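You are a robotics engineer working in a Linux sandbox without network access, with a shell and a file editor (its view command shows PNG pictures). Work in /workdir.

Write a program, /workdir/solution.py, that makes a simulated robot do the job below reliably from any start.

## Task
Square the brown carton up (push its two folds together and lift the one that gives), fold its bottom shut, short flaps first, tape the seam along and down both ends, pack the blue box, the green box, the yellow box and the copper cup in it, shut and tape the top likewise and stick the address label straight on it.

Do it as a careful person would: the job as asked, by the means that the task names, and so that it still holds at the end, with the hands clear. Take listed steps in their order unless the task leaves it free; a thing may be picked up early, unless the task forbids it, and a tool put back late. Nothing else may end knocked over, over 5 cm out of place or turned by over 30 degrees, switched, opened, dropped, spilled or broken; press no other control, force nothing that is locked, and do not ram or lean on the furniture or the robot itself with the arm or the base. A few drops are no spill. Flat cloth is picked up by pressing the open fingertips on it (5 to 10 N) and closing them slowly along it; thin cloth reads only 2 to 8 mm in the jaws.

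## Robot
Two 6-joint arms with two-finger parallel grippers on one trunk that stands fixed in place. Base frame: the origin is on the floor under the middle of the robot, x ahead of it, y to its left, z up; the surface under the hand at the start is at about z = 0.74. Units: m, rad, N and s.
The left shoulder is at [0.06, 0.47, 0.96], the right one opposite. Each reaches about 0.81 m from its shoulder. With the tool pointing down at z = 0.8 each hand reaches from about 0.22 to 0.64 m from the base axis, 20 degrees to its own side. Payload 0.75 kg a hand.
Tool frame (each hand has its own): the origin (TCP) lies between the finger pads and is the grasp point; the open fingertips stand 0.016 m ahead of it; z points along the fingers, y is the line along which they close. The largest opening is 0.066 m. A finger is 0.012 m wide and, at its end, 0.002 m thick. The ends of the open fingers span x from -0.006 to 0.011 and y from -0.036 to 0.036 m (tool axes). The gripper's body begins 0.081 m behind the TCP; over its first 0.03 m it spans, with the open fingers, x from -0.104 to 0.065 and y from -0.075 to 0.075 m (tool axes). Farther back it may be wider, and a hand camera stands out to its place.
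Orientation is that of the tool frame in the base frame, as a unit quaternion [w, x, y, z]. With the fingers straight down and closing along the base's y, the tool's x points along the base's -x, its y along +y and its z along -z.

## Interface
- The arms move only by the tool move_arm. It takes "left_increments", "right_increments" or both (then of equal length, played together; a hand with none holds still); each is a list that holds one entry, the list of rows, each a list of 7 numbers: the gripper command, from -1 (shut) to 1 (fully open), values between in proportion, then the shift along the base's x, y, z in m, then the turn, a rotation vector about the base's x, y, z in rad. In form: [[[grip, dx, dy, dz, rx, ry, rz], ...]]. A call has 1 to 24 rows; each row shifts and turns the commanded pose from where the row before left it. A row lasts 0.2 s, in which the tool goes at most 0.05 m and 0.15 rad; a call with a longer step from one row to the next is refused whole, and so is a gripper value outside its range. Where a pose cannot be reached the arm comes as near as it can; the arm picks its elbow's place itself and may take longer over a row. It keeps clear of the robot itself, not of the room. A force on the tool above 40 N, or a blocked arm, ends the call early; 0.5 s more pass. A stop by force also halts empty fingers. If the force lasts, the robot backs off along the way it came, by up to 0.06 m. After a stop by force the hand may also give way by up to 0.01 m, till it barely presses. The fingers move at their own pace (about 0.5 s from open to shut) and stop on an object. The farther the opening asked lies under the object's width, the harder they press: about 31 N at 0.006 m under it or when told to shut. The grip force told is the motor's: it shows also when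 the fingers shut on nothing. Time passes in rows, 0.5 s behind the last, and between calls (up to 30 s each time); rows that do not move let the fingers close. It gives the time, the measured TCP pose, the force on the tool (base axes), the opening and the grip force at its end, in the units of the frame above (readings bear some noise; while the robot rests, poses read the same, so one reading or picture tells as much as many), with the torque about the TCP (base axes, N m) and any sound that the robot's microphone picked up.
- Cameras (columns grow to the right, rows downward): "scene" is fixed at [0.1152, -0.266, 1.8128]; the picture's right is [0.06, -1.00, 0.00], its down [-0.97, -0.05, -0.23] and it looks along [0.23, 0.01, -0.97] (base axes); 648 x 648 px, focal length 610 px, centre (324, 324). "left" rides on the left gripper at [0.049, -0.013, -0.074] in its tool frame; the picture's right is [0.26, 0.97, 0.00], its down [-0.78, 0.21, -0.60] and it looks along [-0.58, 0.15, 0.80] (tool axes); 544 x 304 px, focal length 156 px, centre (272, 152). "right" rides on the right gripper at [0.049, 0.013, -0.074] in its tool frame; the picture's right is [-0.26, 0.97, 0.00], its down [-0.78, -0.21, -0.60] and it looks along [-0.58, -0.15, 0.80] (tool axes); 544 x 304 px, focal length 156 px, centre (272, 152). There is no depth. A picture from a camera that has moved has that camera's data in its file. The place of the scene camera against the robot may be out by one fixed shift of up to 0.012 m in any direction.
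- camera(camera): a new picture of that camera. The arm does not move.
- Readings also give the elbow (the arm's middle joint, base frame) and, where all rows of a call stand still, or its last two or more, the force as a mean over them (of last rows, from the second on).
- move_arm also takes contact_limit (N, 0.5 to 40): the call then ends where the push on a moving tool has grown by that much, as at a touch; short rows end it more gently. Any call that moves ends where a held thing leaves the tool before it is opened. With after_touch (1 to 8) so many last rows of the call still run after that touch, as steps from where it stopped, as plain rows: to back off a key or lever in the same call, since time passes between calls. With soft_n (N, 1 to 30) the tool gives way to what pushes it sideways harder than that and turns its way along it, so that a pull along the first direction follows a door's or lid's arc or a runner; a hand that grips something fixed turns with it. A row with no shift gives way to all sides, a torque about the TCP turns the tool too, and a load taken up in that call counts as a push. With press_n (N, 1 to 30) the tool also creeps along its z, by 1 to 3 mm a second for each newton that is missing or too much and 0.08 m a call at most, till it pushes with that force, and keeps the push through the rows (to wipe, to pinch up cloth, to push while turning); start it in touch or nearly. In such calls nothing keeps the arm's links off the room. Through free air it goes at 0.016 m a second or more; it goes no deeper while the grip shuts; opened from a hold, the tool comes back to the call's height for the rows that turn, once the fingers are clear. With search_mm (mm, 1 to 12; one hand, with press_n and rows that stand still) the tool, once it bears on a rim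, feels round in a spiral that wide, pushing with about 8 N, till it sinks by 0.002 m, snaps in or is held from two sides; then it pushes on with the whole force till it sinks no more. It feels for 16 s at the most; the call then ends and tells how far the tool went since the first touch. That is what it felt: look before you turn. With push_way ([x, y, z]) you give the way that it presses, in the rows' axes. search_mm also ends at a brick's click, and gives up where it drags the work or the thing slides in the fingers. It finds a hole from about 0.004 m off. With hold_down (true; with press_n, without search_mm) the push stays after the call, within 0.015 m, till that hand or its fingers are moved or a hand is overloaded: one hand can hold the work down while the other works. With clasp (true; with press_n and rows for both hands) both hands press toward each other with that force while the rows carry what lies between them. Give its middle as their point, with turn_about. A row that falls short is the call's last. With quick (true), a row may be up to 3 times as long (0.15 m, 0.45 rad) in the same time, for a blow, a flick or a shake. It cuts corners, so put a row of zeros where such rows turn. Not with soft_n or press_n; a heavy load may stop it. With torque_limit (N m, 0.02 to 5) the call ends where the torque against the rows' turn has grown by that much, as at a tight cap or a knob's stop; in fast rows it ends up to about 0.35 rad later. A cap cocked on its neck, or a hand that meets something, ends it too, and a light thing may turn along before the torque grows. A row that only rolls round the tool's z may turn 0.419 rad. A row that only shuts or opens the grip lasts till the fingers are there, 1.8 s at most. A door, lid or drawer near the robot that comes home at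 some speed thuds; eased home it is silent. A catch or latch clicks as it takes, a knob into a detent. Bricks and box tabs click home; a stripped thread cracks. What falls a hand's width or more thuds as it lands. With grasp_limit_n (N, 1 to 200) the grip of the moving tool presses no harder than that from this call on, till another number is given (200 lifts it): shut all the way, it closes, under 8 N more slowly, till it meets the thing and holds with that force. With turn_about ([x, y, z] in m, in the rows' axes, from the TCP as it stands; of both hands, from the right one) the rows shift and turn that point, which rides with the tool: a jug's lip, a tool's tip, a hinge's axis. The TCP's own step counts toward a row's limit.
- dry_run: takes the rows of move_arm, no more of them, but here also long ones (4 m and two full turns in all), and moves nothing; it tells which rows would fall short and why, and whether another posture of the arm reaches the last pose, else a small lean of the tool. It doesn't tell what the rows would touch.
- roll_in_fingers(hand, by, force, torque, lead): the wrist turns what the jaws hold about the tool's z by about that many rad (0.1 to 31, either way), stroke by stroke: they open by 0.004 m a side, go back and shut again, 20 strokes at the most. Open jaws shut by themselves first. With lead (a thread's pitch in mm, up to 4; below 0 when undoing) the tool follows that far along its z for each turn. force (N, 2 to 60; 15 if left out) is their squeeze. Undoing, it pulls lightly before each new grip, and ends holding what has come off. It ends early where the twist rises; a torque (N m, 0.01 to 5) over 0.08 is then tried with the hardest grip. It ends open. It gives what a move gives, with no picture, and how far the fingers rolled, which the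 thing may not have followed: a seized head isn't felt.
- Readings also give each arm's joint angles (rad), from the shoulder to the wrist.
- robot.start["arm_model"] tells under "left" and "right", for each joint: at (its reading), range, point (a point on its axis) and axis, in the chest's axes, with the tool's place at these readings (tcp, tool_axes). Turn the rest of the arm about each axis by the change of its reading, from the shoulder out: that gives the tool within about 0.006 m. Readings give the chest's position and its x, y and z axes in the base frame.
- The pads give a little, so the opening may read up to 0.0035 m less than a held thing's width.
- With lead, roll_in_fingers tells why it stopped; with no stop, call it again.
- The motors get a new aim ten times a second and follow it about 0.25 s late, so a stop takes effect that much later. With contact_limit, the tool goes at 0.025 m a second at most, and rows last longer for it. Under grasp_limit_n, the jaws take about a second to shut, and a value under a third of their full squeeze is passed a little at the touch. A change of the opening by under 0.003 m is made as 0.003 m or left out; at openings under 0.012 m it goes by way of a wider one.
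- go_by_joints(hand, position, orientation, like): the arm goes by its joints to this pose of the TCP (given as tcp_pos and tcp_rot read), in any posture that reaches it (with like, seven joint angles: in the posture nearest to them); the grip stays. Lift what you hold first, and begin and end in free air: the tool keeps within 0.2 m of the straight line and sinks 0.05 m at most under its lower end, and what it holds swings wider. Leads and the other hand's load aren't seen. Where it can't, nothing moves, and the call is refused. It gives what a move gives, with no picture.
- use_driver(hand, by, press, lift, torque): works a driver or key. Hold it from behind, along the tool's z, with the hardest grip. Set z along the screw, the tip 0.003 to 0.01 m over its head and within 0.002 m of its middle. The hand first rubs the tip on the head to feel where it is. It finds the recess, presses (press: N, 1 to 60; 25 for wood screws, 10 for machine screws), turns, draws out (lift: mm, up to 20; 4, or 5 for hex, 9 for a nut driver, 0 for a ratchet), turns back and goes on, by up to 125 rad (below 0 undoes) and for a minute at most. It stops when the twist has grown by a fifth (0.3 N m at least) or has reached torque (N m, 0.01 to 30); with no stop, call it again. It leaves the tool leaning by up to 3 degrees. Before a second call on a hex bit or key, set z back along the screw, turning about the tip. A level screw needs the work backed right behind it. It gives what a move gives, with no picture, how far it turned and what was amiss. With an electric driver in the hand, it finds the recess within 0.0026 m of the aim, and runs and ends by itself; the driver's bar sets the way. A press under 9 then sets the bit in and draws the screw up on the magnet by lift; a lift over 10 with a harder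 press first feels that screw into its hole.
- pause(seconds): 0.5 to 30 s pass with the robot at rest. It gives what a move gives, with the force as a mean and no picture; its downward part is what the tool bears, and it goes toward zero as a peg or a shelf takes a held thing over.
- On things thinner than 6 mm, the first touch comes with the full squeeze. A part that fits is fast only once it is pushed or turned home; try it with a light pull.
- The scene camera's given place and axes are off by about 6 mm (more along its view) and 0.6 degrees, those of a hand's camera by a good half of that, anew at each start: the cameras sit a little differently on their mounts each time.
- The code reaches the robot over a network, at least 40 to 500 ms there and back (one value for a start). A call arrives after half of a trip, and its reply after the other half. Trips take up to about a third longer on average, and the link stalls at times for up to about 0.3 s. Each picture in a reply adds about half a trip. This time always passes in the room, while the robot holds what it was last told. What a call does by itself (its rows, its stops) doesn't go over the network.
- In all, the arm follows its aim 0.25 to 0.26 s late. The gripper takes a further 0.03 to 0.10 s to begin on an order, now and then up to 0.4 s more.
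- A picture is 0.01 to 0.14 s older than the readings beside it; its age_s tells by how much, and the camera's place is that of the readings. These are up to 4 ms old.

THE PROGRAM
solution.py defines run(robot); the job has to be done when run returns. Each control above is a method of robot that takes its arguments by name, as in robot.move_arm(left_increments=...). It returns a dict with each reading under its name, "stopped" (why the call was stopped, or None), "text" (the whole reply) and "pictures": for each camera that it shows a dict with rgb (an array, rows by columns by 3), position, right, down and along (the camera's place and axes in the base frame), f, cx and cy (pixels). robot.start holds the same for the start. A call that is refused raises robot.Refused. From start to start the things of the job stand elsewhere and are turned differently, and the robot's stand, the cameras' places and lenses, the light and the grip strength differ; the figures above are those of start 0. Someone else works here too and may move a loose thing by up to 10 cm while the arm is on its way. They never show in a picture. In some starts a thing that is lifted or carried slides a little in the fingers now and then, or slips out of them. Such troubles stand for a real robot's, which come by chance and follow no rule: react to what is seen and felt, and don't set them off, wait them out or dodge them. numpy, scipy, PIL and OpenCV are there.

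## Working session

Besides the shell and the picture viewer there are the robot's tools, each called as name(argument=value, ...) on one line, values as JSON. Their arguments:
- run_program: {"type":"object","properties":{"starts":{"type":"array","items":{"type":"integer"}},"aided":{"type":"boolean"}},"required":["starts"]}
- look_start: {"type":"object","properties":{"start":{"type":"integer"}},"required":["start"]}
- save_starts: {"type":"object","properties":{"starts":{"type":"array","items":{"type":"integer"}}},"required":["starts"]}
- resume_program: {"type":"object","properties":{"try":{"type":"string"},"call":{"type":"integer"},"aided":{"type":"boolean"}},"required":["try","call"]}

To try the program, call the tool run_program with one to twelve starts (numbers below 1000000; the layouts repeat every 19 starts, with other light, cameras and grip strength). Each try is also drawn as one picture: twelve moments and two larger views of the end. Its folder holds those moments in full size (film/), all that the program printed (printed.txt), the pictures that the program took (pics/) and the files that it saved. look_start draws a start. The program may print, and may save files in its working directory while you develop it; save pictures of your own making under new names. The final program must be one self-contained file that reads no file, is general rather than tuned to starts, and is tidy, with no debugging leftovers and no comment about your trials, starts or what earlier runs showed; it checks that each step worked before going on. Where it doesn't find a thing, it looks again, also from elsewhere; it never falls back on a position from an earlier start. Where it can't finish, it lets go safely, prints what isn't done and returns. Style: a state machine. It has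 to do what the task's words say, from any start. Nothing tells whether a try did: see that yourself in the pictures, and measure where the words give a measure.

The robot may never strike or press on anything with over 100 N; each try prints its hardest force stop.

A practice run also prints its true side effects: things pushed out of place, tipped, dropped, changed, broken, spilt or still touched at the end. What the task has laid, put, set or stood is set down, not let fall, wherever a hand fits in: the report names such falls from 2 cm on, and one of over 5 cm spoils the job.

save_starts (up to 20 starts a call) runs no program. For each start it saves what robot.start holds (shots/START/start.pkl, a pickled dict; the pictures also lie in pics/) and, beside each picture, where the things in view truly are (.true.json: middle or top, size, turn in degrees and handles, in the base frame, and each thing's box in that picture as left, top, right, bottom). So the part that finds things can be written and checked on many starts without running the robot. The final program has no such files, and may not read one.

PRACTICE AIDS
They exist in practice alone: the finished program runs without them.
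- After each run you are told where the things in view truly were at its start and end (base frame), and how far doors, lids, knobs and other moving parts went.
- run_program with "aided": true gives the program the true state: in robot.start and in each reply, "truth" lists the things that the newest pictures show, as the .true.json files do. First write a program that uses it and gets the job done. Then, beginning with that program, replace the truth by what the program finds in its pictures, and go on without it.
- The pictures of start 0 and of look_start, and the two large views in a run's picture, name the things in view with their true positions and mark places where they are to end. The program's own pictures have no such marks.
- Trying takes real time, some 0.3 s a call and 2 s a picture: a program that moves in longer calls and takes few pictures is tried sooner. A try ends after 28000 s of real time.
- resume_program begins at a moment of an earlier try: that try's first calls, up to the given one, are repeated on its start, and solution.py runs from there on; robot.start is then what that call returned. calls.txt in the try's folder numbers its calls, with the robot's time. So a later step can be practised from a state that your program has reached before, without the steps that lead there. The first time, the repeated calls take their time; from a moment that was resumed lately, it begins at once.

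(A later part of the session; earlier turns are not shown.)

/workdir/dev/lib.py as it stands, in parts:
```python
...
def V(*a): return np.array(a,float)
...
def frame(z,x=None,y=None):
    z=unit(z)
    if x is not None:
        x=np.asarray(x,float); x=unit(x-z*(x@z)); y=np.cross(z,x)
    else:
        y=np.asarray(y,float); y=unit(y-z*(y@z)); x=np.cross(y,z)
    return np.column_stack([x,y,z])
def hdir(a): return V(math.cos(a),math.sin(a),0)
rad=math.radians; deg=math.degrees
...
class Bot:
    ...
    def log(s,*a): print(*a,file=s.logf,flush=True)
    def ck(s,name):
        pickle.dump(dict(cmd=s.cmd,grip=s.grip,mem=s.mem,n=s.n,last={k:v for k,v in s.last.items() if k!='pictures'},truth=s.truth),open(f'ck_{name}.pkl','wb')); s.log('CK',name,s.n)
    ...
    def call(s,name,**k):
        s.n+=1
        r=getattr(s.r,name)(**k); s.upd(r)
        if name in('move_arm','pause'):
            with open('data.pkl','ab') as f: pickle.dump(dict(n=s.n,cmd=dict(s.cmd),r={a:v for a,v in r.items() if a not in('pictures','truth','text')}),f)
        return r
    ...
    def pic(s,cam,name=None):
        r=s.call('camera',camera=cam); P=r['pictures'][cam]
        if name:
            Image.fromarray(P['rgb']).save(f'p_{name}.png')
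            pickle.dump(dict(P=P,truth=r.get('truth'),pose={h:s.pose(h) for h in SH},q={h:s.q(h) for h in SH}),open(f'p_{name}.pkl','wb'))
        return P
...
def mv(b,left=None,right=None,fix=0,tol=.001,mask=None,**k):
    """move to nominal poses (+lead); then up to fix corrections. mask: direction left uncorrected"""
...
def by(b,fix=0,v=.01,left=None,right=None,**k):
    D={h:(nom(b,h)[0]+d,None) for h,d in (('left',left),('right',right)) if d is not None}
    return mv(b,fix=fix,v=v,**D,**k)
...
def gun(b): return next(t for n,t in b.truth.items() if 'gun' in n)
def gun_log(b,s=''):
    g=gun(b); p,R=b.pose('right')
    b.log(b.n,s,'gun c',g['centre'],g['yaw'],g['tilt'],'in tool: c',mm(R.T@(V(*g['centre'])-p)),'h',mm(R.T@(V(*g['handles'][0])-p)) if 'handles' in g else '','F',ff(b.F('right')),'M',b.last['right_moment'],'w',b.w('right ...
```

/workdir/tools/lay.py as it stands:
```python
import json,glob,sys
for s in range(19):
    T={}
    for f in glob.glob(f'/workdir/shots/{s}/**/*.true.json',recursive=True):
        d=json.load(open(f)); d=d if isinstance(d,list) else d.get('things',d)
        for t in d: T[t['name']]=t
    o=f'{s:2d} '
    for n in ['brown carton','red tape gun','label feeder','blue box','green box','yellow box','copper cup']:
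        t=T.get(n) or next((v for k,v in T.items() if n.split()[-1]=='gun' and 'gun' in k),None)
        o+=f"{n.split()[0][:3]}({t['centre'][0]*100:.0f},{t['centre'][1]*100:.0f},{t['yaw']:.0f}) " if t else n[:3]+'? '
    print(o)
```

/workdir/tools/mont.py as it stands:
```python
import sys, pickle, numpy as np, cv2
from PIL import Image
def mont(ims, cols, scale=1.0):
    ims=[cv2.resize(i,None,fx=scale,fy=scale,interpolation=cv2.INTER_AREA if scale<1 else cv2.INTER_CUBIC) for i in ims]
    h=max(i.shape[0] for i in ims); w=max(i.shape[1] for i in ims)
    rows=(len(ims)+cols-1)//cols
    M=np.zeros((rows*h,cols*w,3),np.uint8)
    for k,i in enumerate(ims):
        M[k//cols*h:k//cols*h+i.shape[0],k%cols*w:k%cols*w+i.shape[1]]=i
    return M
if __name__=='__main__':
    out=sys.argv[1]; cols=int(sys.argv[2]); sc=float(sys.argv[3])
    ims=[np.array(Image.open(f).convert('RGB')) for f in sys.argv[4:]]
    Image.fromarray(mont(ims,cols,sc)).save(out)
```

View /workdir/view/a.png

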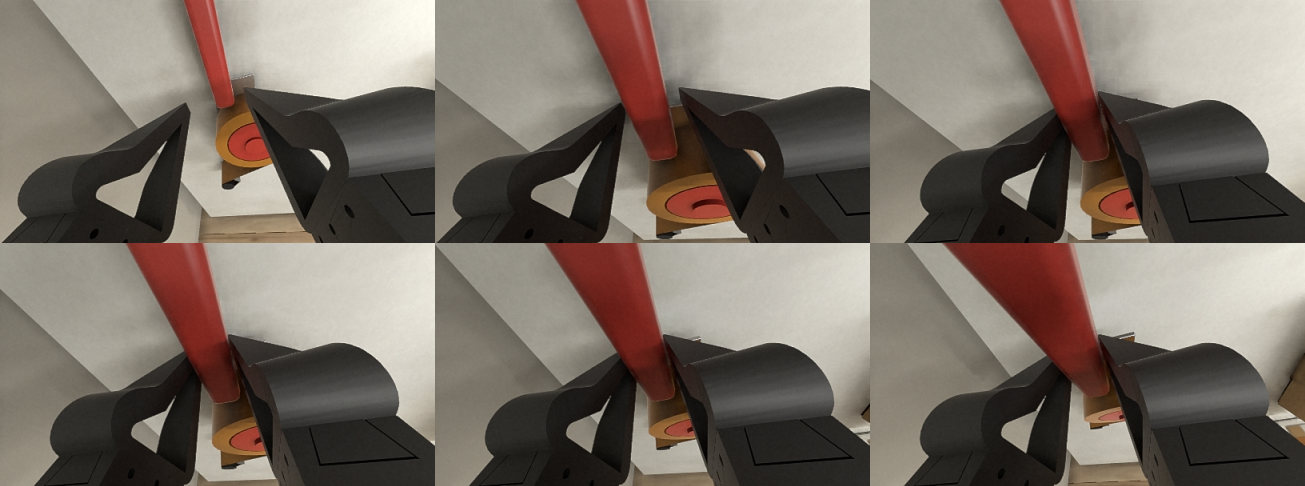

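```bash
cd /workdir; ls; ls runs; cat dev/lib.py
```

```text
dev
pics
runs
shots
solution.py
start0
tools
view
002_start1
003_start0
004_start0
005_start0
006_start12
006_start6
006_start8
007_start6
008_start6
009_start6
010_start6
011_start2
012_start6
013_start6
014_start6
015_start6
016_start6
017_start6
018_start6
019_start6
020_start6
021_start6
022_start6
023_start6
024_start6
import numpy as np, pickle, os, json, math, time
from scipy.spatial.transform import Rotation as Rot
from PIL import Image
np.set_printoptions(precision=4,suppress=True,linewidth=200)
X,Y,Z=np.eye(3)
def V(*a): return np.array(a,float)
def unit(v):
    v=np.asarray(v,float); return v/np.linalg.norm(v)
def rot(axis,ang): return Rot.from_rotvec(unit(axis)*ang).as_matrix()
def rotvec(R): return Rot.from_matrix(R).as_rotvec()
def rv(v): return Rot.from_rotvec(v).as_matrix()
def quat_to_R(q): return Rot.from_quat([q[1],q[2],q[3],q[0]]).as_matrix()
def R_to_quat(R):
    q=Rot.from_matrix(R).as_quat(); return [q[3],q[0],q[1],q[2]]
def frame(z,x=None,y=None):
    z=unit(z)
    if x is not None:
        x=np.asarray(x,float); x=unit(x-z*(x@z)); y=np.cross(z,x)
    else:
        y=np.asarray(y,float); y=unit(y-z*(y@z)); x=np.cross(y,z)
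    return np.column_stack([x,y,z])
def hdir(a): return V(math.cos(a),math.sin(a),0)
rad=math.radians; deg=math.degrees
SH={'left':V(.06,.47,.96),'right':V(.06,-.47,.96)}
SG={'left':-1,'right':1}
LO=V(-3.054,-1.815,.035,-3.054,-1.8326,-3.054); HI=V(3.054,1.2217,3.1067,3.054,2.199,3.054)
L1=math.hypot(.0596,.3); A1=math.atan2(.0596,.3); L2=.3
def fk(h,q):
    s=SG[h]; R1=rot(Z,s*q[0]); R2=R1@rot(Y,q[1]); e=SH[h]+R2@V(.0596,0,.3); R3=R2@rot(Y,q[2]); w=e+R3@V(0,0,.3)
    R=R3@rot(Z,s*q[3])@rot(Y,q[4])@rot(Z,s*q[5])
    return w+.2*R[:,2],R,e,w
def ik(h,p,R,near=None):
    s=SG[h]; w=p-.2*R[:,2]-SH[h]; d=np.linalg.norm(w)
    if d>L1+L2-1e-4 or d<.05: return None
    a=math.atan2(w[1],w[0]); r=math.hypot(w[0],w[1])
    el=math.acos((d*d-L1*L1-L2*L2)/(2*L1*L2)); q3=el+A1
    q2=math.atan2(r,w[2])-math.atan2(L2*math.sin(el),L1+L2*math.cos(el))-A1
    M=(rot(Z,a)@rot(Y,q2+q3)).T@R
    out=[]
    for sg in (1,-1):
        q5=sg*math.acos(np.clip(M[2,2],-1,1)); q4=math.atan2(sg*M[1,2],sg*M[0,2]); q6=math.atan2(sg*M[2,1],-sg*M[2,0])
        out.append(V(s*a,q2,q3,s*q4,q5,s*q6))
    near=np.zeros(6) if near is None else near
    return min(out,key=lambda q:np.abs(q-near)[[3,5]].sum()*.5+abs(q[3]-near[3])+(0 if ((q>LO)&(q<HI)).all() else 100))
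def natural(h,p,tilt,roll=0):
    """tool in the arm's plane, tilt from the vertical (outwards)"""
    d=p-SH[h]; u=unit(V(d[0],d[1],0))
    return frame(u*math.sin(tilt)-Z*math.cos(tilt),x=-u*math.cos(tilt)-Z*math.sin(tilt))@rot(Z,roll)
class Bot:
    def __init__(s,robot,ck=None):
        s.r=robot; s.n=0; s.last=dict(robot.start); s.logf=open('log.txt','w'); s.truth={}
        s.cmd={}; s.grip={}; s.mem={}; s.np=0
        if ck:
            d=pickle.load(open(ck,'rb')); s.cmd=d['cmd']; s.grip=d['grip']; s.mem=d['mem']; s.n=d['n']; s.last=d['last']; s.truth=d['truth']
        else:
            for h in SH: s.cmd[h]=s.pose(h); s.grip[h]=1.
        s.upd(robot.start)
    def log(s,*a): print(*a,file=s.logf,flush=True)
    def ck(s,name):
        pickle.dump(dict(cmd=s.cmd,grip=s.grip,mem=s.mem,n=s.n,last={k:v for k,v in s.last.items() if k!='pictures'},truth=s.truth),open(f'ck_{name}.pkl','wb')); s.log('CK',name,s.n)
    def upd(s,r):
        s.last.update(r)
        for t in r.get('truth') or []: s.truth[t['name']]=t
    def call(s,name,**k):
        s.n+=1
        r=getattr(s.r,name)(**k); s.upd(r)
        if name in('move_arm','pause'):
            with open('data.pkl','ab') as f: pickle.dump(dict(n=s.n,cmd=dict(s.cmd),r={a:v for a,v in r.items() if a not in('pictures','truth','text')}),f)
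        return r
    def pose(s,h): return np.array(s.last[h+'_tcp_pos']),quat_to_R(s.last[h+'_tcp_rot'])
    def q(s,h): return np.array(s.last[h+'_joint angles'])[[0,1,3,4,5,6]]
    def F(s,h): return np.array(s.last[h+'_wrist_force'])
    def w(s,h): return s.last[h+'_grip_width']
    def st(s,h,tag=''):
        p,R=s.pose(h); cp,cR=s.cmd[h]
        f=lambda v,k=1:','.join(f'{x*k:.0f}' for x in v)
        s.log(f'{s.n} {tag} {h[0]} p',f(p,1000),'e',f(p-cp,1000),'F',f(s.F(h)),'w',f([s.w(h)],1000),(s.last.get('stopped') or '')[:70],s.last.get('sound','')[:0 if s.last.get('stopped') else 150])
    def pic(s,cam,name=None):
        r=s.call('camera',camera=cam); P=r['pictures'][cam]
        if name:
            Image.fromarray(P['rgb']).save(f'p_{name}.png')
            pickle.dump(dict(P=P,truth=r.get('truth'),pose={h:s.pose(h) for h in SH},q={h:s.q(h) for h in SH}),open(f'p_{name}.pkl','wb'))
        return P
    def go(s,left=None,right=None,v=.03,wv=.12,hold=0,**opt):
        """left/right: list of waypoints (p,R,grip), None keeps"""
        W={h:(w if isinstance(w,list) else [w]) for h,w in (('left',left),('right',right)) if w is not None}
        K=max(len(w) for w in W.values())
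        cur={h:(*s.cmd[h],s.grip[h]) for h in W}; seq={h:[] for h in W}
        for k in range(K):
            nx={}; n=1
            for h in W:
                w=list(W[h][k]) if k<len(W[h]) else [None]*3
                w+= [None]*(3-len(w))
                nx[h]=tuple(c if a is None else a for a,c in zip(w,cur[h]))
                n=max(n,math.ceil(np.linalg.norm(nx[h][0]-cur[h][0])/v-1e-6),math.ceil(np.linalg.norm(rotvec(nx[h][1]@cur[h][1].T))/wv-1e-6))
            for h in W:
                dr=rotvec(nx[h][1]@cur[h][1].T)
                for i in range(1,n+1):
                    seq[h].append((cur[h][0]+(nx[h][0]-cur[h][0])*i/n,rv(dr*i/n)@cur[h][1],nx[h][2]))
            cur=nx
        for h in W: seq[h]+=[seq[h][-1]]*hold
        N=len(seq[h])
        for a in range(0,N,24):
            kw={}
            for h in W:
                p,R=s.cmd[h]; rows=[]
                for P,RR,g in seq[h][a:a+24]:
                    rows.append([float(g),*map(float,P-p),*map(float,rotvec(RR@R.T))]); p,R=P,RR
                kw[h+'_increments']=[rows]; s.cmd[h]=(p,R); s.grip[h]=g
            r=s.call('move_arm',**kw,**opt)
            s.last['sound']=' '.join(l for l in r['text'].split('\n') if not l.startswith(('left_','right_','chest','clock','right joints','left joints','stops so')))
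            if r['stopped']:
                for h in W: s.cmd[h]=s.pose(h)
                return r
        return r
    def joints(s,h,p,R):
        q=ik(h,p,R); like=[q[0],q[1],0,q[2],q[3],q[4],q[5]]
        r=s.call('go_by_joints',hand=h,position=list(map(float,p)),orientation=list(map(float,R_to_quat(R))),like=list(map(float,like)))
        s.cmd[h]=(p,R); return r
def G(w): return w/.033-1
CAMP={'left':V(.049,-.013,-.074),'right':V(.049,.013,-.074)}
CAMZ={'left':V(-.58,.15,.8),'right':V(-.58,-.15,.8)}
def project(P,pts):
    d=np.asarray(pts,float)-P['position']; z=d@P['along']
    return np.stack([P['cx']+P['f']*(d@P['right'])/z,P['cy']+P['f']*(d@P['down'])/z],-1)
def ray(P,uv):
    uv=np.asarray(uv,float)
    return P['along']+((uv[...,:1]-P['cx'])*P['right']+(uv[...,1:]-P['cy'])*P['down'])/P['f']
def on_plane(P,uv,z):
    d=ray(P,uv); return P['position']+d*((z-P['position'][2])/d[...,2:])
def carton_state(b,tag=''):
    T=b.truth; out=[]
    c=T.get('brown carton')
    if c: out.append(f"c{c['centre']} yaw{c['yaw']} tilt{c['tilt']}")
    for n,t in T.items():
        if 'now' in t: out.append(''.join(w[0] if w not in('back',) else 'k' for w in n.split()[2:])+f"={t['now']:.0f}")
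    b.log(b.n,tag,' '.join(out[:1]+sorted(out[1:])))
def see(b,name=None,cam="scene",log=None):
    b.truth={k:v for k,v in b.truth.items() if not k.startswith('brown')}
    P=b.pic(cam,name)
    if name or log: carton_state(b,name or "")
    return P
def settle(b,tol=.002,n=3,**W):
    """go, then correct by the readings"""
    b.go(**W,hold=1)
    T={h:b.cmd[h] for h in W}
    for i in range(n):
        bad={}
        for h in W:
            p,R=b.pose(h); b.cmd[h]=(p,R)
            if np.linalg.norm(p-T[h][0])>tol or np.linalg.norm(rotvec(R@T[h][1].T))>.02: bad[h]=T[h]
        if not bad: break
        b.go(**bad,v=.01,hold=1)
    for h in W: b.cmd[h]=b.pose(h)
def shift(b,v=.01,hold=0,opt={},**D):
    return b.go(**{h:(b.cmd[h][0]+d,None) for h,d in D.items()},v=v,hold=hold,**opt)
def touch(b,h,d,maxd=.05,step=.003,lag=.004):
    """step along d until the hand stops following"""
    d=unit(d); hist=[b.pose(h)[0]@d]
    for i in range(int(maxd/step)):
        shift(b,**{h:d*step}); hist.append(b.pose(h)[0]@d)
        if b.last['stopped']: return True
        if len(hist)>2 and (hist[-1]-hist[-3])<step*.5: return True
    return False
def flat_geo(b):
    c=b.truth['brown carton']; u=hdir(rad(c['yaw'])); v=np.cross(Z,u); C=np.array(c['centre']); C[2]=.74
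    return u,v,C-u*.11,C+u*.26
def tipof(b,h,t): p,R=b.pose(h); return p+R@t
def _init(b):
    if 'nom' not in b.mem:
        b.mem['nom']={h:b.cmd[h] for h in SH}; b.mem['lead']={h:(np.zeros(3),np.eye(3)) for h in SH}
def nom(b,h): _init(b); return b.mem['nom'][h]
def mv(b,left=None,right=None,fix=0,tol=.001,mask=None,**k):
    """move to nominal poses (+lead); then up to fix corrections. mask: direction left uncorrected"""
    _init(b); N=b.mem['nom']; Ld=b.mem['lead']; W={}
    for h,w in (('left',left),('right',right)):
        if w is None: continue
        w=w if isinstance(w,list) else [w]; W[h]=[]
        for a in w:
            a=list(a)+[None]*(3-len(a)); N[h]=(N[h][0] if a[0] is None else a[0],N[h][1] if a[1] is None else a[1])
            W[h].append((N[h][0]+Ld[h][0],Ld[h][1]@N[h][1],a[2]))
    r=b.go(**W,**k)
    if r['stopped']:
        for h in W: N[h]=b.pose(h); Ld[h]=(np.zeros(3),np.eye(3))
        return r
    for i in range(fix):
        bad={}
        for h in W:
            p,R=b.pose(h); e=N[h][0]-p; er=rotvec(N[h][1]@R.T)
            if mask is not None: e=e-mask*(e@mask)
            if np.linalg.norm(e)>tol or np.linalg.norm(er)>.02:
                l=Ld[h][0]+e; l*=min(1,.025/max(1e-9,np.linalg.norm(l)))
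                Ld[h]=(l,rv(er*(np.linalg.norm(er)>.012))@Ld[h][1]); bad[h]=(N[h][0]+Ld[h][0],Ld[h][1]@N[h][1])
        if not bad: break
        r=b.go(**bad,v=.01)
        if r['stopped']:
            for h in bad: N[h]=b.pose(h); Ld[h]=(np.zeros(3),np.eye(3))
            break
    return r
def by(b,fix=0,v=.01,left=None,right=None,**k):
    D={h:(nom(b,h)[0]+d,None) for h,d in (('left',left),('right',right)) if d is not None}
    return mv(b,fix=fix,v=v,**D,**k)
def st(b,h,tag=''):
    p,R=b.pose(h); f=lambda v,k=1:','.join(f'{x*k:.0f}' for x in v)
    b.log(f'{b.n} {tag} {h[0]} p',f(p,1000),'e',f(p-nom(b,h)[0],1000),'F',f(b.F(h)),'w',f([b.w(h)],1000),(b.last.get('stopped') or '')[:70],b.last.get('sound','')[:0 if b.last.get('stopped') else 150])
import cv2
def topview(P,z,x0=.05,x1=.8,y0=-.75,y1=.5,res=.002):
    xs=np.arange(x1,x0,-res); ys=np.arange(y1,y0,-res)
    g=np.stack([*np.meshgrid(xs,ys,indexing='ij'),np.full((len(xs),len(ys)),z)],-1)
    uv=project(P,g).astype(np.float32)-.5
    return cv2.remap(P['rgb'],uv[...,0],uv[...,1],cv2.INTER_LINEAR)
def probe(b,h,d,dist=.03,lim=4.,v=.003):
    """move along d until contact; nominal := measured"""
    p0=nom(b,h); r=by(b,**{h:unit(d)*dist},v=v,contact_limit=lim)
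    return bool(r['stopped'])
def lw(b): return b.truth.get('brown carton left wall',{}).get('now')
def mm(v): return ','.join(f'{x*1000:.1f}' for x in v)
def ff(v): return ','.join(f'{x:.0f}' for x in v)
def feel(b,h,d,dist=.04,lim=10.):
    """move along d until the hand stalls; returns measured pos"""
    d=unit(d); p0=b.pose(h)[0]
    while (b.pose(h)[0]-p0)@d<dist:
        r=by(b,**{h:d*(dist-(b.pose(h)[0]-p0)@d+.003)},v=.005,contact_limit=lim)
        if not r['stopped']: return None
        a=b.pose(h)[0]; by(b,**{h:d*.006},v=.003)
        if (b.pose(h)[0]-a)@d<.001: return b.pose(h)[0]
    return None
def gun(b): return next(t for n,t in b.truth.items() if 'gun' in n)
def gun_log(b,s=''):
    g=gun(b); p,R=b.pose('right')
    b.log(b.n,s,'gun c',g['centre'],g['yaw'],g['tilt'],'in tool: c',mm(R.T@(V(*g['centre'])-p)),'h',mm(R.T@(V(*g['handles'][0])-p)) if 'handles' in g else '','F',ff(b.F('right')),'M',b.last['right_moment'],'w',b.w('right'),b.last['right_gripper_force'],(b.last['stopped'] or '')[:60],b.last.get('sound','')[:80])
```

```bash
cd /workdir; cat solution.py; cat shots/6/pics/*scene*.true.json 2>/dev/null | head -150; ls shots/6 shots/6/pics
```

```text
import sys; sys.path.insert(0,'/workdir/dev')
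from lib import *
def run(robot):
    b=Bot(robot,ck='/workdir/runs/023_start6/ck_c.pkl')
    C=V(.373,-.613,.769); a=hdir(rad(1)); s=np.cross(Z,a)
    R=frame(-Z,x=-a); p=C-a*.048-s*.0163
    by(b,right=Z*.06,v=.03); mv(b,right=(p+Z*.15,R,G(.045)),v=.04); mv(b,right=(p+Z*.07,R),fix=2); b.pic('right','r0'); gun_log(b)
    mv(b,right=(p-Z*.002,R),v=.015,fix=2); b.pic('right','r1'); b.ck('a')
    mv(b,right=(None,None,-1),hold=3); b.pic('right','r2'); gun_log(b,'shut')
    for i in range(3):
        by(b,right=Z*.03); b.pic('right',f'r{3+i}'); gun_log(b,'lift')
    b.call('pause',seconds=5); b.pic('right'); gun_log(b,'5s'); b.ck('b')
    for pit in (0,20,45,70):
      for x in (.2,.35,.5):
        RR=frame(Y,x=Z*math.cos(rad(pit))-X*math.sin(rad(pit))); q=ik('right',V(x,-.1,1.03),RR,b.q('right')); b.log(pit,x,q.round(2))
    b.log(b.q('right'))
{"time_s": 0.0, "things": [{"name": "brown carton", "centre": [0.404, -0.076, 0.742], "size": [0.22, 0.101, 0.004], "yaw": -85.0, "tilt": 0, "foot_top_z": [0.74, 0.743], "box": [290, 315, 413, 373]}, {"name": "blue box", "centre": [0.508, 0.161, 0.756], "size": [0.105, 0.042, 0.032], "yaw": -2.0, "tilt": 0, "foot_top_z": [0.74, 0.772], "box": [180, 296, 224, 345]}, {"name": "brown carton inside", "top": [0.359, -0.08, 0.818], "size": [0.208, 0.138], "yaw": -85.0}, {"name": "green box", "centre": [0.279, 0.096, 0.754], "size": [0.07, 0.052, 0.028], "yaw": -139.0, "tilt": 0, "foot_top_z": [0.74, 0.768], "box": [265, 398, 326, 456]}, {"name": "yellow box", "centre": [0.394, 0.172, 0.752], "size": [0.06, 0.036, 0.024], "yaw": 152.0, "tilt": 0, "foot_top_z": [0.74, 0.764], "box": [201, 353, 233, 399]}, {"name": "copper cup", "centre": [0.222, 0.193, 0.761], "size": [0.052, 0.051, 0.042], "yaw": -90.0, "tilt": 0, "foot_top_z": [0.74, 0.782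], "box": [224, 469, 263, 510]}, {"name": "address label", "centre": [0.4, 0.306, 0.815], "size": [0.076, 0.114, 0.0], "yaw": -93.0, "tilt": 0, "foot_top_z": [0.814, 0.816], "box": [78, 347, 154, 443]}, {"name": "brown carton left bottom flap", "centre": [0.316, -0.048, 0.748], "handles": [[0.289, -0.075, 0.749]], "moves": "turns", "axis": [0.08, -1.0, 0.03], "pivot": [0.354, -0.045, 0.748], "now": 0.0, "shut_open": [90.0, 0.0], "box": [323, 324, 434, 413]}, {"name": "brown carton front bottom flap", "centre": [0.315, -0.084, 0.742], "handles": [[0.283, -0.05, 0.742]], "moves": "turns", "axis": [-0.08, 1.0, 0.0], "pivot": [0.353, -0.08, 0.742], "now": 0.0, "shut_open": [90.0, 0.0], "box": [324, 327, 475, 416]}, {"name": "brown carton left wall", "centre": [0.401, -0.041, 0.748], "moves": "turns", "axis": [-1.0, -0.08, 0.0], "pivot": [0.407, -0.116, 0.749], "now": 2.0, "shut_open": [90.0, 0.0], "box": [291, 274, 409, 369]}, {"name": "label feeder", "centre": [0.426, 0.305, 0.777], "size": [0.12, 0.118, 0.075], "yaw": -93.0, "tilt": 0, "foot_top_z": [0.74, 0.815], "box": [67, 328, 173, 439]}, {"name": "brown carton back bottom flap", "centre": [0.328, -0.233, 0.751], "handles": [[0.301, -0.271, 0.751]], "moves": "turns", "axis": [0.08, -1.0, 0.0], "pivot": [0.366, -0.23, 0.751], "now": 0.0, "shut_open": [90.0, 0.0], "box": [413, 266, 559, 368]}, {"name": "brown carton back wall", "centre": [0.416, -0.225, 0.751], "moves": "turns", "axis": [-1.0, -0.08, 0.0], "pivot": [0.426, -0.335, 0.749], "now": 178.0, "shut_open": [90.0, 0.0], "box": [376, 227, 533, 327]}, {"name": "brown carton left top flap", "centre": [0.486, -0.034, 0.748], "handles": [[0.515, -0.032, 0.748]], "moves": "turns", "axis": [-0.08, 1.0, -0.03], "pivot": [0.448, -0.037, 0.748], "now": 0.0, "shut_open": [90.0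, 0.0], "box": [271, 237, 376, 316]}, {"name": "brown carton front top flap", "centre": [0.492, -0.069, 0.742], "handles": [[0.522, -0.066, 0.742]], "moves": "turns", "axis": [0.08, -1.0, 0.0], "pivot": [0.454, -0.072, 0.742], "now": 0.0, "shut_open": [90.0, 0.0], "box": [270, 236, 377, 314]}, {"name": "brown carton back top flap", "centre": [0.505, -0.218, 0.751], "handles": [[0.535, -0.216, 0.751]], "moves": "turns", "axis": [-0.08, 1.0, 0.0], "pivot": [0.467, -0.221, 0.751], "now": 0.0, "shut_open": [90.0, 0.0], "box": [355, 206, 486, 269]}]}shots/6:
pics
start.pkl

shots/6/pics:
000_left.json
000_left.png
000_left.true.json
000_right.json
000_right.png
000_right.true.json
000_scene.json
000_scene.png
000_scene.true.json
```

```bash
cd /workdir; cat runs/024_start6/log.txt; ls runs/024_start6; python3 tools/lay.py
```

```text
150  gun c [0.373, -0.613, 0.769] 1.0 0 in tool: c -49.5,15.9,69.1 h 44.8,-2.9,69.4 F -6,4,-0 M [-0.14, -0.22, -0.03] w 0.045 0.1  
CK a 154
156 shut gun c [0.373, -0.614, 0.769] 2.0 0 in tool: c -48.2,15.3,-3.2 h 45.1,-4.5,-3.1 F 3,-3,4 M [0.29, 0.3, 0.02] w 0.0216 33.0  
158 lift gun c [0.367, -0.613, 0.783] 2.0 6 in tool: c -48.5,14.3,1.4 h 44.0,-4.1,-6.6 F 6,-4,-9 M [-0.18, -0.04, 0.0] w 0.0219 32.6  
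160 lift gun c [0.364, -0.612, 0.803] 2.0 14 in tool: c -48.9,13.5,8.7 h 42.1,-3.8,-11.4 F -0,0,-11 M [-0.22, -0.01, -0.02] w 0.0219 33.3  
162 lift gun c [0.364, -0.612, 0.825] 1.0 24 in tool: c -48.9,13.4,17.5 h 37.7,-3.6,-17.7 F -1,-0,-10 M [-0.22, 0.01, 0.05] w 0.0219 33.1  
164 5s gun c [0.365, -0.613, 0.826] 1.0 25 in tool: c -47.8,12.8,18.7 h 37.7,-4.2,-17.9 F 1,-1,-9 M [-0.17, 0.07, 0.05] w 0.0216 32.7  
CK b 164
0 0.2 [ 0.88 -0.09  2.56 -0.81 -1.07 -2.67]
0 0.35 [ 0.53  0.22  2.13 -1.18 -1.2  -2.42]
0 0.5 [ 0.37  0.57  1.53 -1.38 -1.25 -2.13]
20 0.2 [ 0.88 -0.09  2.56 -0.81 -1.07 -3.02]
20 0.35 [ 0.53  0.22  2.13 -1.18 -1.2  -2.77]
20 0.5 [ 0.37  0.57  1.53 -1.38 -1.25 -2.48]
45 0.2 [ 0.88 -0.09  2.56 -0.81 -1.07  2.83]
45 0.35 [ 0.53  0.22  2.13  1.96  1.2  -0.07]
45 0.5 [0.37 0.57 1.53 1.76 1.25 0.23]
70 0.2 [ 0.88 -0.09  2.56 -0.81 -1.07  2.39]
70 0.35 [ 0.53  0.22  2.13  1.96  1.2  -0.5 ]
70 0.5 [ 0.37  0.57  1.53  1.76  1.25 -0.21]
[-0.545  0.106  2.222 -0.005  0.848 -0.559]
calls.txt
ck_a.pkl
ck_b.pkl
data.pkl
film
film.png
log.txt
p_r0.pkl
p_r0.png
p_r1.pkl
p_r1.png
p_r2.pkl
p_r2.png
p_r3.pkl
p_r3.png
p_r4.pkl
p_r4.png
p_r5.pkl
p_r5.png
pics
printed.txt
solution.py
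 0 bro(37,-26,-81) red(40,-60,6) lab(55,8,-94) blu(39,16,113) gre(29,-3,15) yel(39,-2,109) cop(24,6,165) 
 1 bro(39,-14,-94) red? lab(56,21,-77) blu(54,4,167) gre(36,3,-36) yel(37,27,140) cop(39,16,-117) 
 2 bro(42,-12,-90) red? lab(55,18,-90) blu(54,5,-13) gre(35,4,-15) yel(41,16,-107) cop(35,26,-135) 
 3 bro(37,-15,-79) red? lab(53,22,-77) blu(50,5,-140) gre(28,3,141) yel(40,18,-1) cop(27,13,-138) 
 4 bro(33,-16,-85) red? lab(59,16,-69) blu(55,-8,-82) gre(44,6,76) yel(32,27,68) cop(28,3,-85) 
 5 bro(39,-10,-83) red? lab(54,20,-56) blu(30,34,-96) gre(37,7,172) yel(42,25,-93) cop(30,20,-71) 
 6 bro(40,-8,-85) red? lab(43,30,-93) blu(51,16,-2) gre(28,10,-139) yel(39,17,152) cop(22,19,-90) 
 7 bro(38,-19,-98) red? lab(44,4,-56) blu(62,-5,-94) gre(52,23,71) yel(28,11,-110) cop(34,19,165) 
 8 bro(37,-12,-90) red? lab(50,18,-90) blu(53,5,-163) gre(34,5,-70) yel(25,4,107) cop(32,20,-57) 
 9 bro(33,-10,-105) red? lab(57,19,-101) blu(42,10,110) gre(29,10,-121) yel(43,23,97) cop(31,21,-137) 
10 bro? red? lab(50,18,-90) blu(52,4,-175) gre(26,4,-105) yel(42,4,67) cop(27,19,-23) 
11 bro? red? lab(47,23,-108) blu(47,10,11) gre(31,28,156) yel(32,14,127) cop(24,16,-77) 
12 bro(32,-21,-83) red? lab(46,15,-76) blu(41,-3,-15) gre(28,-3,15) yel(54,-1,-147) cop(27,7,-95) 
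13 bro? red? lab(51,20,-78) blu(49,7,-162) gre(24,-6,152) yel(30,11,99) cop(37,9,60) 
14 bro(34,-16,-84) red? lab(57,16,-101) blu(51,1,-86) gre(40,6,-164) yel(31,8,20) cop(44,19,-155) 
15 bro(34,-9,-80) red? lab(50,24,-90) blu(52,7,-102) gre(37,31,-122) yel(42,12,38) cop(29,18,-69) 
16 bro? red? lab? blu(60,-3,-68) gre(39,15,134) yel(43,-4,-155) cop(34,1,-29) 
17 bro? red? lab(56,14,-93) blu(53,-4,88) gre(27,16,-38) yel(43,13,121) cop(44,5,-86) 
18 bro(41,-18,-74) red? lab(49,16,-109) blu(43,3,6) gre(28,1,-62) yel(27,24,38) cop(28,12,110) 
```

View /workdir/start0/pics/000_scene.png

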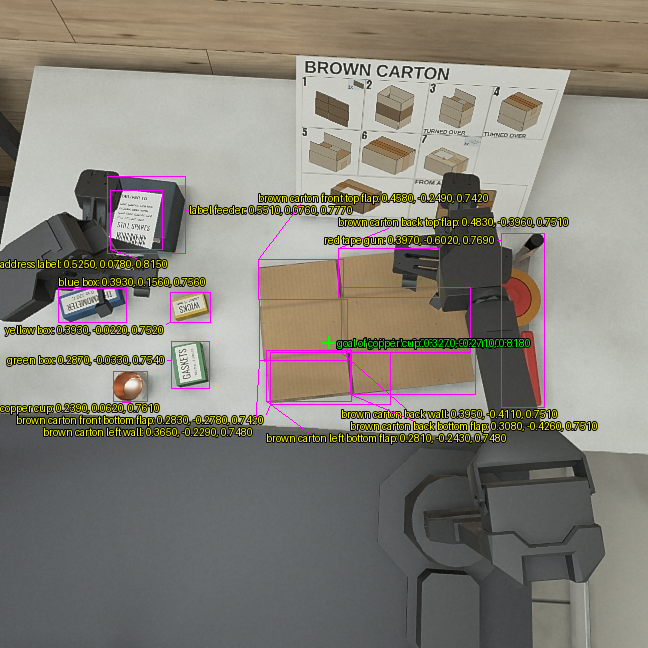

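```bash
cd /workdir; ls view | head -100; python3 tools/mont.py view/a.png 2 1.6 runs/024_start6/p_r0.png runs/024_start6/p_r5.png
```

```text
a.png
b.png
```

View /workdir/view/a.png

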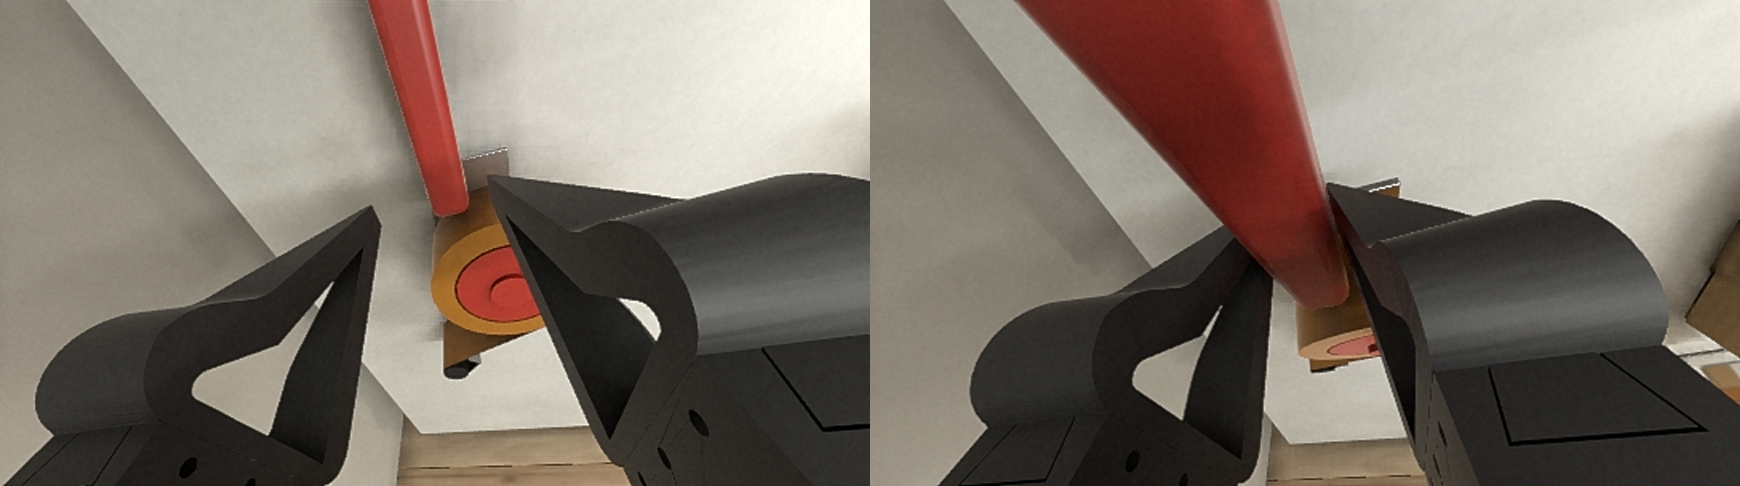

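```bash
cd /workdir
cat > solution.py <<'E'
import sys; sys.path.insert(0,'/workdir/dev')
from lib import *
def run(robot):
    b=Bot(robot,ck='/workdir/runs/024_start6/ck_a.pkl')
    C=V(.373,-.613,.769); a=hdir(rad(1)); s=np.cross(Z,a)
    R=frame(-Z,x=-a); p=C-a*.092-s*.0163
    b.log(gun(b))
    mv(b,right=(p,R),v=.015,fix=2)
    mv(b,right=(None,None,-1),hold=3); b.pic('right','r0'); gun_log(b,'shut')
    N=p+a*.245-Z*.029
    for i,t in enumerate((15,30,45,60,75,88)):
        q=N-a*.245*math.cos(rad(t+7))*1+Z*.2467*math.sin(rad(t+7))-a*.1*t/90
        mv(b,right=(q,R),v=.015); b.pic('right',f'r{1+i}'); gun_log(b,f'lift{t}')
    by(b,right=Z*.04); b.call('pause',seconds=1); b.pic('right','r7'); gun_log(b,'up'); b.log(gun(b)); b.ck('a')
    b.pic('scene','s')
E
```

```text
(no output)
```

resume_program(try="024_start6", call=154, aided=true)

```text
start 6: the program ran to its end; ended at 237 s after 21 calls; force stops 0; side effects: spares tape gun is still touched; picture: runs/025_start6/film.png
truly, at the start (base frame, m): brown carton middle [0.404, -0.076, 0.742], turned -85.0 degrees; blue box middle [0.508, 0.161, 0.756], turned -2.0 degrees; brown carton inside top [0.359, -0.08, 0.818], turned -85.0 degrees; green box middle [0.279, 0.096, 0.754], turned -139.0 degrees; yellow box middle [0.394, 0.172, 0.752], turned 152.0 degrees; copper cup middle [0.222, 0.193, 0.761], turned -90.0 degrees; address label middle [0.4, 0.306, 0.815], turned -93.0 degrees; brown carton left bottom flap middle [0.316, -0.048, 0.748], turned to 0.0 degrees (shut 90.0, open 0.0); brown carton front bottom flap middle [0.315, -0.084, 0.742], turned to 0.0 degrees (shut 90.0, open 0.0); brown carton left wall middle [0.401, -0.041, 0.748], turned to 2.0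 degrees (shut 90.0, open 0.0); label feeder middle [0.426, 0.305, 0.777], turned -93.0 degrees; brown carton back bottom flap middle [0.328, -0.233, 0.751], turned to 0.0 degrees (shut 90.0, open 0.0); brown carton back wall middle [0.416, -0.225, 0.751], turned to 178.0 degrees (shut 90.0, open 0.0); brown carton left top flap middle [0.486, -0.034, 0.748], turned to 0.0 degrees (shut 90.0, open 0.0); brown carton front top flap middle [0.492, -0.069, 0.742], turned to 0.0 degrees (shut 90.0, open 0.0); brown carton back top flap middle [0.505, -0.218, 0.751], turned to 0.0 degrees (shut 90.0, open 0.0)
truly, at the end (base frame, m): brown carton middle [0.426, -0.205, 0.742], turned -78.0 degrees; blue box middle [0.508, 0.161, 0.756], turned -2.0 degrees; green box middle [0.279, 0.096, 0.754], turned -139.0 degrees; yellow box middle [0.394, 0.172, 0.752], turned 152.0 degrees; copper cup middle [0.222, 0.193, 0.761], turned -90.0 degrees; address label middle [0.4, 0.306, 0.815], turned -93.0 degrees; red tape gun middle [0.495, -0.62, 0.921], turned -5.0 degrees; label feeder middle [0.426, 0.305, 0.777], turned -93.0 degrees; brown carton left top flap middle [0.486, -0.076, 0.819], turned to -0.0 degrees (shut 90.0, open 0.0); brown carton left wall middle [0.403, -0.094, 0.819], turned to 91.5 degrees (shut 90.0, open 0.0); brown carton left bottom flap middle [0.32, -0.111, 0.819], turned to -0.0 degrees (shut 90.0, open 0.0); brown carton back wall middle [0.426, -0.201, 0.895], turned to 88.5 degrees (shut 90.0, open 0.0); brown carton back top flap middle [0.512, -0.183, 0.895], turned to 0.0 degrees (shut 90.0, open 0.0); brown carton right bottom flap middle [0.366, -0.33, 0.819], turned to 0.0 degrees (shut 90.0, open 0.0); brown carton right wall middle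 [0.449, -0.313, 0.819], turned to 91.5 degrees (shut 90.0, open 0.0); brown carton back bottom flap middle [0.339, -0.219, 0.895], turned to 0.0 degrees (shut 90.0, open 0.0)
truly, parts that move: brown carton left bottom flap turns from 90 (shut) to 0 (open) degrees: 0 at the start, 0 to 0 on the way, -0 at the end; brown carton front bottom flap turns from 90 (shut) to 0 (open) degrees: 0 at the start, 0 to 1.3 on the way, 1.3 at the end; brown carton left wall turns from 90 (shut) to 0 (open) degrees: 2 at the start, 2 to 91.5 on the way, 91.5 at the end; brown carton back bottom flap turns from 90 (shut) to 0 (open) degrees: 0 at the start, 0 to 0 on the way, 0 at the end; brown carton back wall turns from 90 (shut) to 0 (open) degrees: 178 at the start, 88.5 to 178 on the way, 88.5 at the end; brown carton left top flap turns from 90 (shut) to 0 (open) degrees: 0 at the start, 0 to 0 on the way, -0 at the end; brown carton front top flap turns from 90 (shut) to 0 (open) degrees: 0 at the start, 0 to 0.1 on the way, 0.1 at the end; brown carton back top flap turns from 90 (shut) to 0 (open) degrees: 0 at the start, 0 to 0 on the way, 0 at the end
```

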